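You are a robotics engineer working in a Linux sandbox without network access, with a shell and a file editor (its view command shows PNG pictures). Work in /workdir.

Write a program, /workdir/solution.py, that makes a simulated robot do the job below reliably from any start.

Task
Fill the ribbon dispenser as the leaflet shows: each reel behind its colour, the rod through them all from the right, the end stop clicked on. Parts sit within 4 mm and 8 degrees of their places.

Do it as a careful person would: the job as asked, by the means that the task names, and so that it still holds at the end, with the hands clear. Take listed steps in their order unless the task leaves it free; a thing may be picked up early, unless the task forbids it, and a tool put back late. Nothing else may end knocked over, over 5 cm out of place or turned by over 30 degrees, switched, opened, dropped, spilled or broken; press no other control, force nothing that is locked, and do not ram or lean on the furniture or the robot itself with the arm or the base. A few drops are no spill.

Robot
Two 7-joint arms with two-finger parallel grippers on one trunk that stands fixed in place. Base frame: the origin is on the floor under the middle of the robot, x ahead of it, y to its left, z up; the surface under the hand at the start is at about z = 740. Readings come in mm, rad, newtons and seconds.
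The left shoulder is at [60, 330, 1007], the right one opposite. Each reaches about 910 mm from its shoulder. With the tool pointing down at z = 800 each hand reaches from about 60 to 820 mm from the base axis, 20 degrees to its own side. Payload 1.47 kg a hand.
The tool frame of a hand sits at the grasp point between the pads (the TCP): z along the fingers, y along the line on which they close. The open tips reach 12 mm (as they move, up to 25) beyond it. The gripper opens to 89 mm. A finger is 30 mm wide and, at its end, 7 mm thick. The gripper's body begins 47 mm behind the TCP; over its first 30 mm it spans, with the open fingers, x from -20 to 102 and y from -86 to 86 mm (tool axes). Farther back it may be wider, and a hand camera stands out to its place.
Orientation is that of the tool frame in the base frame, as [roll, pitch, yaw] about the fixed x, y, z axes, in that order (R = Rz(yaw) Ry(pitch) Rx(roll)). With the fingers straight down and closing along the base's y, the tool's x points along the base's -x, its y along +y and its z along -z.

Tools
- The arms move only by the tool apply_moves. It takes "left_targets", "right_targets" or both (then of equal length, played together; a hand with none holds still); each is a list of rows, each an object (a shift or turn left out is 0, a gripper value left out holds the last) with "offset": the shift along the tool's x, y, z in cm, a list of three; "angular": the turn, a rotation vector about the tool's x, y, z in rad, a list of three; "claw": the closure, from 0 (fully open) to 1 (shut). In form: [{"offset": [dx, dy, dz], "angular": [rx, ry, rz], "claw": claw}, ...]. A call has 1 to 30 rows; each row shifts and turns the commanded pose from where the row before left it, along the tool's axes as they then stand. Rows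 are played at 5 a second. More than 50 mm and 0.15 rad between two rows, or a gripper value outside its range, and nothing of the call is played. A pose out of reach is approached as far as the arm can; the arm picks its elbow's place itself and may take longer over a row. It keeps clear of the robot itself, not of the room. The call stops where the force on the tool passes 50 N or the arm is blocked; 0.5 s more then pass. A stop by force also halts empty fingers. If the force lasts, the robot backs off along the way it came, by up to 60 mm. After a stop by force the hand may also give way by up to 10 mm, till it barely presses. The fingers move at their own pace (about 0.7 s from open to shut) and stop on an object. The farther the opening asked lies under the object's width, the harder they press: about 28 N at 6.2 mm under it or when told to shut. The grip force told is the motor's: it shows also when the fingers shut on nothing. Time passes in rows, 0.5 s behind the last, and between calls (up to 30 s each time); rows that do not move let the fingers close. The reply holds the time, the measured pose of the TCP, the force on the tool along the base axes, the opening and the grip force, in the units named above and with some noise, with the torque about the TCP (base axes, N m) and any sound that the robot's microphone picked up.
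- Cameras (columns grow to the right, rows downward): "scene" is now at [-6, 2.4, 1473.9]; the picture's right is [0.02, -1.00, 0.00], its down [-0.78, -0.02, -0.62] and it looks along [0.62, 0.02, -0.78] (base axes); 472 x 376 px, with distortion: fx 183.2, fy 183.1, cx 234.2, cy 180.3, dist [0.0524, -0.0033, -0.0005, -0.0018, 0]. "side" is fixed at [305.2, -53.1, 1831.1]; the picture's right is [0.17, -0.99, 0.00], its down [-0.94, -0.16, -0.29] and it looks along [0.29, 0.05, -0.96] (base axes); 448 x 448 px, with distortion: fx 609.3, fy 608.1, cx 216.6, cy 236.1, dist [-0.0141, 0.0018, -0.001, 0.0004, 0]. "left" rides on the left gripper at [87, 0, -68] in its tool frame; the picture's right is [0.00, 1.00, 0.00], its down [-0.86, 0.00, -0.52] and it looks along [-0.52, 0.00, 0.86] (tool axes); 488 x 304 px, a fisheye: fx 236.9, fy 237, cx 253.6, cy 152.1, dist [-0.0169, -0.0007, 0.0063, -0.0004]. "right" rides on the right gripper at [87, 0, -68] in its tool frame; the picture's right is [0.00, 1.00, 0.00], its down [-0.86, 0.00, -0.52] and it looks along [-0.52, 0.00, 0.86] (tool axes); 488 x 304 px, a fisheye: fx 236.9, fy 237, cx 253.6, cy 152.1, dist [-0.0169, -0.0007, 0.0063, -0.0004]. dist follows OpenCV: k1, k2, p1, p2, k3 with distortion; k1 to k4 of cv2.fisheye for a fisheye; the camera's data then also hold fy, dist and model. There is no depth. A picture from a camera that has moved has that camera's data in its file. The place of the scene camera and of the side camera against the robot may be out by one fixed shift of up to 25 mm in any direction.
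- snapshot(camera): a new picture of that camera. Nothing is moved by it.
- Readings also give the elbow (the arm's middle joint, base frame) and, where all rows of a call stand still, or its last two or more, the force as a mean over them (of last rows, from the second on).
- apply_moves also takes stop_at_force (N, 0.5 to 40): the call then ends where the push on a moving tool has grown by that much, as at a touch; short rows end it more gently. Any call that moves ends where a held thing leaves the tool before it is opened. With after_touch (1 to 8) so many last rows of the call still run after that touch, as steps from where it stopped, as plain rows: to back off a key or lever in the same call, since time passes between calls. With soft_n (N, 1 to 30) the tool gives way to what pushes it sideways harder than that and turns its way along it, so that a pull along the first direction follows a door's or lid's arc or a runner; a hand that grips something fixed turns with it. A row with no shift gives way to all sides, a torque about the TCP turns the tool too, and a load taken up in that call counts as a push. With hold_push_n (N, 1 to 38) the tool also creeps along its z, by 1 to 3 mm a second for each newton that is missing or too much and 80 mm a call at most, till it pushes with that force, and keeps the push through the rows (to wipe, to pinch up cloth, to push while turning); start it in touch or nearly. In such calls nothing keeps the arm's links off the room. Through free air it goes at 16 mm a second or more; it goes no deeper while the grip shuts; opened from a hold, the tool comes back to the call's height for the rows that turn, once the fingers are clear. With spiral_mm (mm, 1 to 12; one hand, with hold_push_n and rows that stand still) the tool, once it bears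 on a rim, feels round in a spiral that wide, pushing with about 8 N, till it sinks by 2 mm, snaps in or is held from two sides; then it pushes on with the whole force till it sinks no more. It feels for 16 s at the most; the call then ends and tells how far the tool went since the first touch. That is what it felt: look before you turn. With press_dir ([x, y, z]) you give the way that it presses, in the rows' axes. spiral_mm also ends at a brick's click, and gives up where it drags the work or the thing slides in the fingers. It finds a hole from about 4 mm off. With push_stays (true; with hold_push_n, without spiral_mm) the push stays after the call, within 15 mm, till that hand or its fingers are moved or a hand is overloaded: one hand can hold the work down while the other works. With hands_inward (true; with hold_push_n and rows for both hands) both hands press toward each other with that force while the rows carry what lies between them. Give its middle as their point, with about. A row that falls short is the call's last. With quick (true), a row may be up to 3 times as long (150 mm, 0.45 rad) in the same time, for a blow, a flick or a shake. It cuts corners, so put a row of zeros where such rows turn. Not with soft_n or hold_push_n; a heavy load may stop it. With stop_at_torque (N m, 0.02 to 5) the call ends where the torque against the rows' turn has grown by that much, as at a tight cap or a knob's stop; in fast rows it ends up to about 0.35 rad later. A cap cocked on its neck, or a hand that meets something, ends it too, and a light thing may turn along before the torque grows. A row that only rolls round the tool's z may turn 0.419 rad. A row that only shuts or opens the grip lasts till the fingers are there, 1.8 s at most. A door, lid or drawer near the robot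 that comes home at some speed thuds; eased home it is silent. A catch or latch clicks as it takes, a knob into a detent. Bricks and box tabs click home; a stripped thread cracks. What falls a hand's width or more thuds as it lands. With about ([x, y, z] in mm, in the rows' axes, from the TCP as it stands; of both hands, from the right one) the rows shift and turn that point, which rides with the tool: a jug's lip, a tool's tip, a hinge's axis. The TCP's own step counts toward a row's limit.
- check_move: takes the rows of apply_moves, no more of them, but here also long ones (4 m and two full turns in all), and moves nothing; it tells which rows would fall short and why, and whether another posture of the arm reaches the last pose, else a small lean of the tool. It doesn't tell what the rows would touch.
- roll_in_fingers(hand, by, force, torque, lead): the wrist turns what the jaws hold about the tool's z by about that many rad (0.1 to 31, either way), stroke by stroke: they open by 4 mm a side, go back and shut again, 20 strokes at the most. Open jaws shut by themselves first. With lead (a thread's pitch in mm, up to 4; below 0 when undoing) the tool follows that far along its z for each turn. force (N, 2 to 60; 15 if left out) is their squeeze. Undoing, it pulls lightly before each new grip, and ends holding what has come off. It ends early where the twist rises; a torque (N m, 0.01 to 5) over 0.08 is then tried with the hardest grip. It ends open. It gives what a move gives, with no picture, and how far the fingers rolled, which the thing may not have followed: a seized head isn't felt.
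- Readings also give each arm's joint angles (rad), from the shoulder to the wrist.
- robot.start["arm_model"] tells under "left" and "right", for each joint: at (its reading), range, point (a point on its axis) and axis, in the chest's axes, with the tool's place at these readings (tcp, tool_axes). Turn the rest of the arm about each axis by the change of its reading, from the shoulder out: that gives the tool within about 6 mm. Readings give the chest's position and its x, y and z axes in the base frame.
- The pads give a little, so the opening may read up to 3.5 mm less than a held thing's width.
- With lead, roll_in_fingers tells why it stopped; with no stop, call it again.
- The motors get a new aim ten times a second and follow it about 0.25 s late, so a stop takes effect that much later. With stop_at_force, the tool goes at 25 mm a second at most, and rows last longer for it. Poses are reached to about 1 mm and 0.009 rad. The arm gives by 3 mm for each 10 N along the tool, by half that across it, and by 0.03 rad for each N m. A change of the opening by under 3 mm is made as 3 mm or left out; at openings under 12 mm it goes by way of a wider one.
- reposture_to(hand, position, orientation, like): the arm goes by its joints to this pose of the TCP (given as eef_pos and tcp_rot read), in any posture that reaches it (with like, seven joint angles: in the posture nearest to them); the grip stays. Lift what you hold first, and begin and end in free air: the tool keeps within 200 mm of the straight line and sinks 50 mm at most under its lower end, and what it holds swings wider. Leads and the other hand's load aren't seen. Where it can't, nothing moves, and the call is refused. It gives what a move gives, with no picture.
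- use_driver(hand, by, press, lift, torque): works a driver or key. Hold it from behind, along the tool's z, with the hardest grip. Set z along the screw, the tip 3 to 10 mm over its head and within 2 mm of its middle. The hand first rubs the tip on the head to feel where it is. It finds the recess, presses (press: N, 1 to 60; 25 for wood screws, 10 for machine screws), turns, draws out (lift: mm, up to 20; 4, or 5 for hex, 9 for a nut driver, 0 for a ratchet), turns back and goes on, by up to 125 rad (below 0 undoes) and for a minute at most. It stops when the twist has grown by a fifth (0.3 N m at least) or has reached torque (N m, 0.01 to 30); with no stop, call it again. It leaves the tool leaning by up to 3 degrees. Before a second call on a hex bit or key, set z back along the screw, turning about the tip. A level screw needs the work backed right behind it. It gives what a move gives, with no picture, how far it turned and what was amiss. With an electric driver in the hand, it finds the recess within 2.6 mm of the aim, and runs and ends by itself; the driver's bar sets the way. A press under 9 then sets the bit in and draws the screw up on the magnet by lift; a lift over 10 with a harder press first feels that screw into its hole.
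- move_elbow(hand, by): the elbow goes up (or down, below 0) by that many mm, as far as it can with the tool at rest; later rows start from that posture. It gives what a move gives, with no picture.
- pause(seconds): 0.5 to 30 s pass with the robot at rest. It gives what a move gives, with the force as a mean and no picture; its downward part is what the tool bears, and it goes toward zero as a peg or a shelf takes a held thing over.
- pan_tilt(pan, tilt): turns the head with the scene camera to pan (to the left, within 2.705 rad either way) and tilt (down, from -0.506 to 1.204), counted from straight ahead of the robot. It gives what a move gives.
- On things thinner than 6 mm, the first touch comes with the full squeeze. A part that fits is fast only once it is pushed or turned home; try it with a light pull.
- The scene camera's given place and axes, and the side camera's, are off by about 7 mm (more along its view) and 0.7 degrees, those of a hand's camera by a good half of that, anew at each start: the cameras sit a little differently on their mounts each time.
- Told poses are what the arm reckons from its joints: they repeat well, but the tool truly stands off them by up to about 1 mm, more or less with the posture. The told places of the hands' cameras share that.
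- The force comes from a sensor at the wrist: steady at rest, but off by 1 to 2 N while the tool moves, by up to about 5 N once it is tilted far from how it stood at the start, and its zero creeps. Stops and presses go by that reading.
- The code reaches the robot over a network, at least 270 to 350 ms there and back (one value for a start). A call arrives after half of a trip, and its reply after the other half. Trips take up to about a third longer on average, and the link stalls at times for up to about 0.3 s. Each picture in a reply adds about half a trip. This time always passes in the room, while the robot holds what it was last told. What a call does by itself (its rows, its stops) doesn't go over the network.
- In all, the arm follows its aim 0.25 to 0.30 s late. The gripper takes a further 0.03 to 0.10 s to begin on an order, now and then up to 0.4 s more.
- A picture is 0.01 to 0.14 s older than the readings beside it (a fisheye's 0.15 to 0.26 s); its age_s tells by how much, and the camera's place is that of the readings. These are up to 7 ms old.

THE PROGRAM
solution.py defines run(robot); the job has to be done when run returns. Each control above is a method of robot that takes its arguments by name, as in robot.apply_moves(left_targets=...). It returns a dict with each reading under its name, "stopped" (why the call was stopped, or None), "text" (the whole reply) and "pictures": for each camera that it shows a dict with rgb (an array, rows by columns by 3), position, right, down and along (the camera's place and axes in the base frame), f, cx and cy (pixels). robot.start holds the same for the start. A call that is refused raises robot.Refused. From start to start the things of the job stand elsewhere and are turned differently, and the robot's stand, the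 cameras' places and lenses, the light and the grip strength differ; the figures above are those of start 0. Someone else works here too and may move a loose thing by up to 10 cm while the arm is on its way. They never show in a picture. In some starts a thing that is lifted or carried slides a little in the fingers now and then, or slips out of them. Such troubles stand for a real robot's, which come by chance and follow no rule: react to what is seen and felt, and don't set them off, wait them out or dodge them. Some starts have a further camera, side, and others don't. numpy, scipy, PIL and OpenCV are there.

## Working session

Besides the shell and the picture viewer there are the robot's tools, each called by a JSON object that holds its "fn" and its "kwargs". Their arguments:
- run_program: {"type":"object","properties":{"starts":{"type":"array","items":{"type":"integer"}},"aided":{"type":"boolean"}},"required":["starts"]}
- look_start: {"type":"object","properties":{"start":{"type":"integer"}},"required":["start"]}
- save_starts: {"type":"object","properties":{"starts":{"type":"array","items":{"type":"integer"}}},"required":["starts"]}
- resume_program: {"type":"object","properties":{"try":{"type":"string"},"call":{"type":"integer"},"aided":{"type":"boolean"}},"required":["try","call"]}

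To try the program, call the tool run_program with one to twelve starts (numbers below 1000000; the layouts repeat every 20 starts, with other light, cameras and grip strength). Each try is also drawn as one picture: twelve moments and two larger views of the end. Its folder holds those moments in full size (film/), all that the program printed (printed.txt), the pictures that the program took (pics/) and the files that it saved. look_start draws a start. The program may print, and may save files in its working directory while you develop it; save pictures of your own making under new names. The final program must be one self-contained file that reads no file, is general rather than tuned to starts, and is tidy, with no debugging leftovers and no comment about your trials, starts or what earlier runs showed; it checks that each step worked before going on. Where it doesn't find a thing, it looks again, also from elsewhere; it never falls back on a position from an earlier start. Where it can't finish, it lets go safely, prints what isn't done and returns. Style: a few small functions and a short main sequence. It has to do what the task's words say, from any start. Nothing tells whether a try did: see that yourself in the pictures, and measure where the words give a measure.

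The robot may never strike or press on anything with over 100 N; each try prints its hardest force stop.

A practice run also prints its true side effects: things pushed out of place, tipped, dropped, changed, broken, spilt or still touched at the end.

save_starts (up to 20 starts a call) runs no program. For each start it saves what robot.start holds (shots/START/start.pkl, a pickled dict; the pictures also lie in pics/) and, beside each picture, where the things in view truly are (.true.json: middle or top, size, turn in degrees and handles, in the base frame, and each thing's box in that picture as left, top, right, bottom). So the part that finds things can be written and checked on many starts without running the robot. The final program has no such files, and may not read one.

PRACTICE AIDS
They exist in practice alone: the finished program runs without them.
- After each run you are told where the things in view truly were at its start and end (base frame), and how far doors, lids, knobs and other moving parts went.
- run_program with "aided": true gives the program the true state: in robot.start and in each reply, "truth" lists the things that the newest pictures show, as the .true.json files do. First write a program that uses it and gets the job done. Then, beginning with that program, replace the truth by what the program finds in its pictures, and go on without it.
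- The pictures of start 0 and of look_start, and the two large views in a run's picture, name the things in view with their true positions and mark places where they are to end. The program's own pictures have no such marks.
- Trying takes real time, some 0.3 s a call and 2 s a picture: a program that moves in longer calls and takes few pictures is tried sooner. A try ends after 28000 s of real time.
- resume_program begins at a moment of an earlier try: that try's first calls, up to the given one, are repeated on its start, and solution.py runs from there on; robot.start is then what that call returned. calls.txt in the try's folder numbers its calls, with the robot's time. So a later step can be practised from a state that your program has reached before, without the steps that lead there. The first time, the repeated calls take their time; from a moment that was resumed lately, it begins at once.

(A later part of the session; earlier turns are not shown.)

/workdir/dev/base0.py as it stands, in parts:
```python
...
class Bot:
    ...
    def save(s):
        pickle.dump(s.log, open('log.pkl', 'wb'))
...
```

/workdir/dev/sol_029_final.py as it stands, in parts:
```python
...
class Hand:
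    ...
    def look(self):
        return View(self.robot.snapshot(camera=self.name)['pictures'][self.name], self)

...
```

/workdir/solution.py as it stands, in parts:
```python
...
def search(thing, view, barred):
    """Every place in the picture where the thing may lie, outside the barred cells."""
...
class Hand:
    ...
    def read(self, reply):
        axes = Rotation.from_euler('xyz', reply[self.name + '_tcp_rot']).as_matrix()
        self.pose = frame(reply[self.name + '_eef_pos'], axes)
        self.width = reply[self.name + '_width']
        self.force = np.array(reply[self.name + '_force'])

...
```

View /workdir/dev/retries.png

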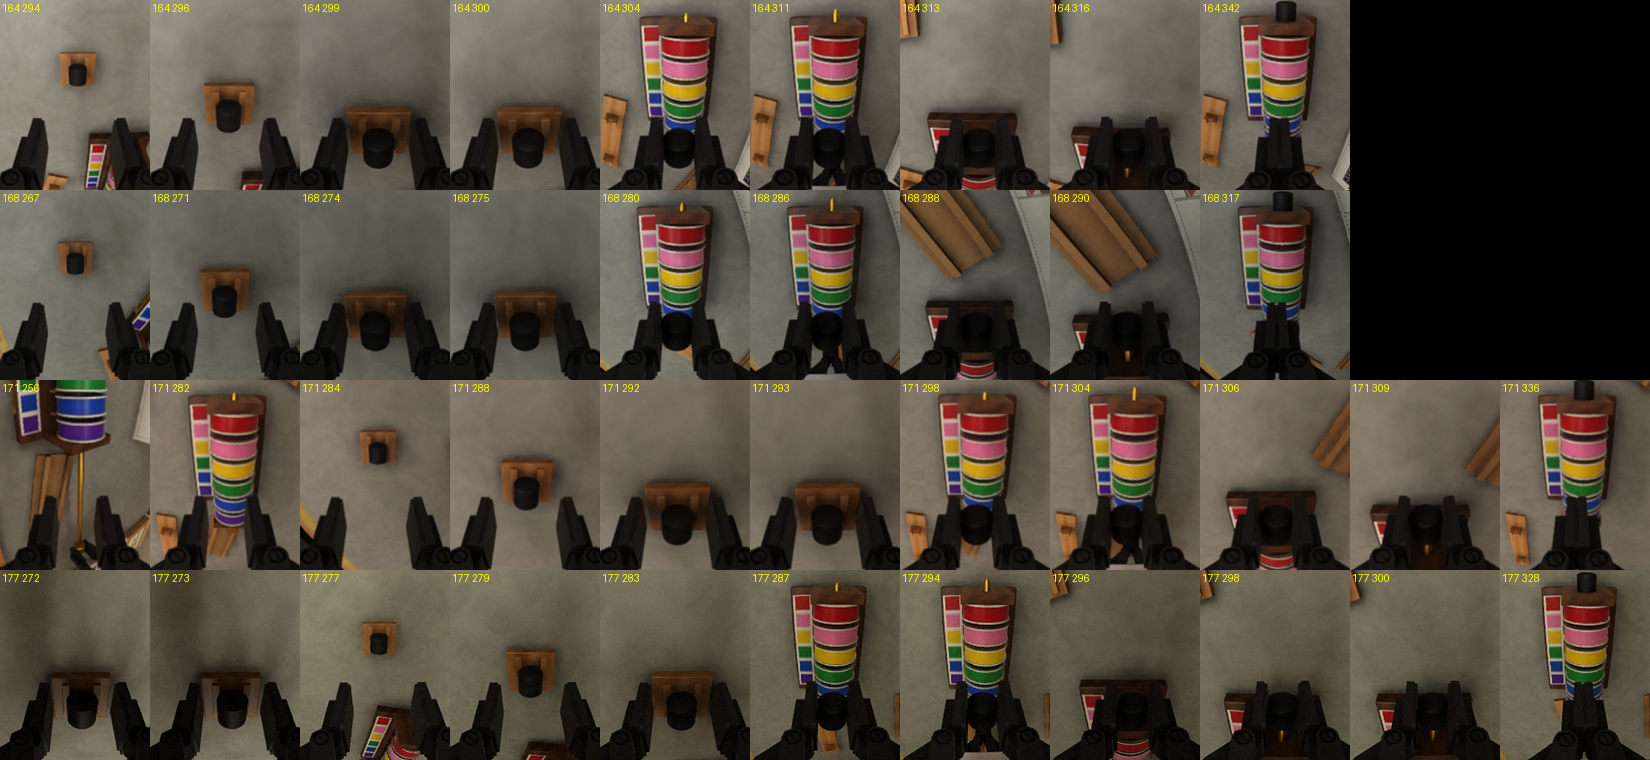

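```bash
cd /workdir && python3 - <<'E'
import glob
from PIL import Image,ImageDraw
runs={'029_start164':4,'029_start168':4,'029_start171':6}
tot={'029_start164':14,'029_start168':14,'029_start171':16}
W,H=260,230
S=Image.new('RGB',(W*6,H*3))
for j,(r,n) in enumerate(runs.items()):
    fs=sorted(glob.glob(f'runs/{r}/pics/*_left.png'))[-tot[r]:][:n]
    print(r,[f.split('/')[-1][:3] for f in fs])
    for i,f in enumerate(fs):
        im=Image.open(f).convert('RGB').crop((100,30,400,296)).resize((W,H),Image.LANCZOS)
        ImageDraw.Draw(im).text((2,2),r[-3:]+' '+f.split('/')[-1][:3],fill=(255,255,0))
        S.paste(im,(i*W,j*H))
S.save('dev/retries2.png')
E
for s in 164 168 171; do echo $s; awk '{print $4}' runs/029_start$s/calls.txt | tail -110 | sed 's/apply_moves/m/;s/snapshot/S/' | tr -d '\n'; echo; done
```

```text
029_start164 ['235', '237', '251', '253']
029_start168 ['228', '231', '236', '238']
029_start171 ['229', '231', '247', '249', '254', '256']
164
mmSmmmmmSmSmmmmmmmmmmmmSmSmmmmmmmmmmmmmmmmmmmmmmmmmmmmmmmmmmSmSmSmmSSmmmSmmmmmSmSmmSmmmmmmmmmmmmmmmmmmmmmmmSmm
168
mmmSmmmSmmmSmmSmSmmSmmmmmSmSmmmmSmSmmmmmmmmmmmmmmmmmmmmmmmSmSmmmSmmSSmmmSmmmmmSmSmSmmmmmmmmmmmmmmmmmmmmmmmmSmm
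171
mmSmmmmmSmSmmmmmmmmmmmmmSmSmmmmSmSmmmmmmmmmmmmmmmmmmmmmmSmSmmmSmmmSSmmmSmmmmmSmSmmSmmmmmmmmmmmmmmmmmmmmmmmmSmm
```

View /workdir/dev/retries2.png

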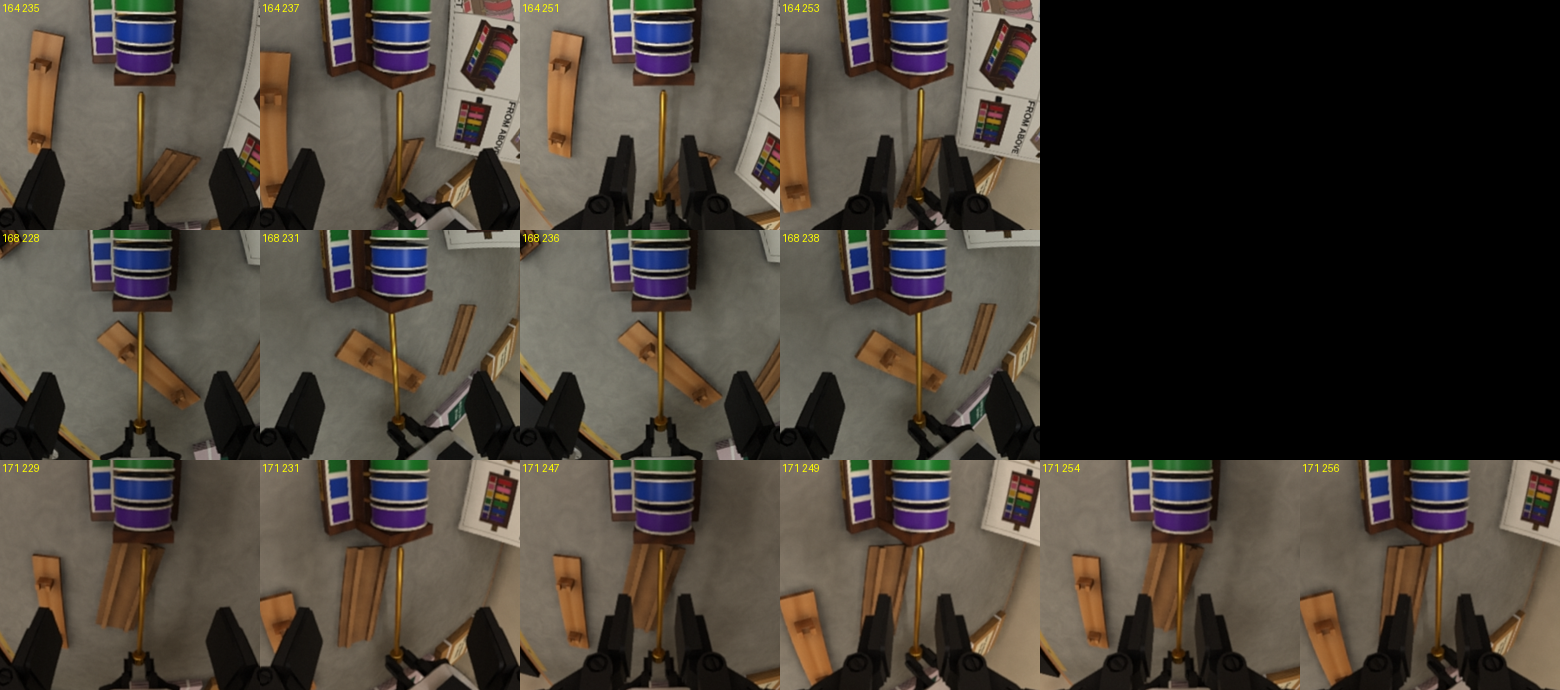

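```bash
cd /workdir; echo; cat runs/0*/printed.txt 2>/dev/null | grep -i "not in the fingers\|did not arrive" | sort | uniq -c; grep -l -i "not in the fingers" runs/0*/printed.txt; ls -d runs/0*_start* | wc -l
cmp solution.py dev/sol_029_final.py && python3 -m pyflakes solution.py; grep -n "#" solution.py | cut -c1-150
```

```text
     12 Trouble: the dispenser did not arrive.
197
21:# ---------------------------------------------------------------- poses
65:# ---------------------------------------------------------------- shapes
66:# A thing's x axis runs along the rod. An outline lists the edges of its coloured parts as seen
67:# from an eye: each row holds a point, the edge's direction, the way out of the part, and the tint.
69:# hue, its spread, and the least saturation
132:# size: its width in the grip; height: of its middle over the table, at rest; mark: tint, place and radius of a patch
133:# that gives it away; yaws: the headings to try; slack: its play in a fit, per axis; least: the merit that a fit needs
142:# ---------------------------------------------------------------- pictures
305:# ---------------------------------------------------------------- the table
363:# ---------------------------------------------------------------- hands
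500:# ---------------------------------------------------------------- the job
507:AIMS = [(0, 1), (0, 1), (0, 3), (2, 1), (-2, 1), (0, -1)]  # offsets, aside and up, for setting one part on another
569:    # -- finding and taking things
684:    # -- the dispenser
758:    # -- the reels
769:            # Fingers that stop on a neighbour must open there: shut, they would lift it out.
788:    # -- the rod
804:        # The pads centre the rod, so where it seems to lie aside, the camera errs, and as much about the dispenser.
861:    # -- the end stop
python3.13: No module named pyflakes
```

```bash
cd /workdir && python3 - <<'E'
import ast,re
s=open('solution.py').read(); t=ast.parse(s)
names=[n.name for n in ast.walk(t) if isinstance(n,(ast.FunctionDef,ast.ClassDef))]
names+=[x.id for n in t.body if isinstance(n,ast.Assign) for g in n.targets for x in ast.walk(g) if isinstance(x,ast.Name)]
names+=[(a.asname or a.name) for n in t.body if isinstance(n,(ast.Import,ast.ImportFrom)) for a in n.names]
print('used once only:',[n for n in names if len(re.findall(r'\b'+re.escape(n)+r'\b',s))<2])
print('truth/open/print:',[l.strip()[:70] for l in s.splitlines() if re.search(r'truth|\bopen\(|print\(',l)])
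E
```

```text
used once only: ['run']
truth/open/print: ["print(f'Trouble: {trouble}.')", "print('Not done: ' + ', '.join(step[0] for step in steps) + '.' if ste"]
```

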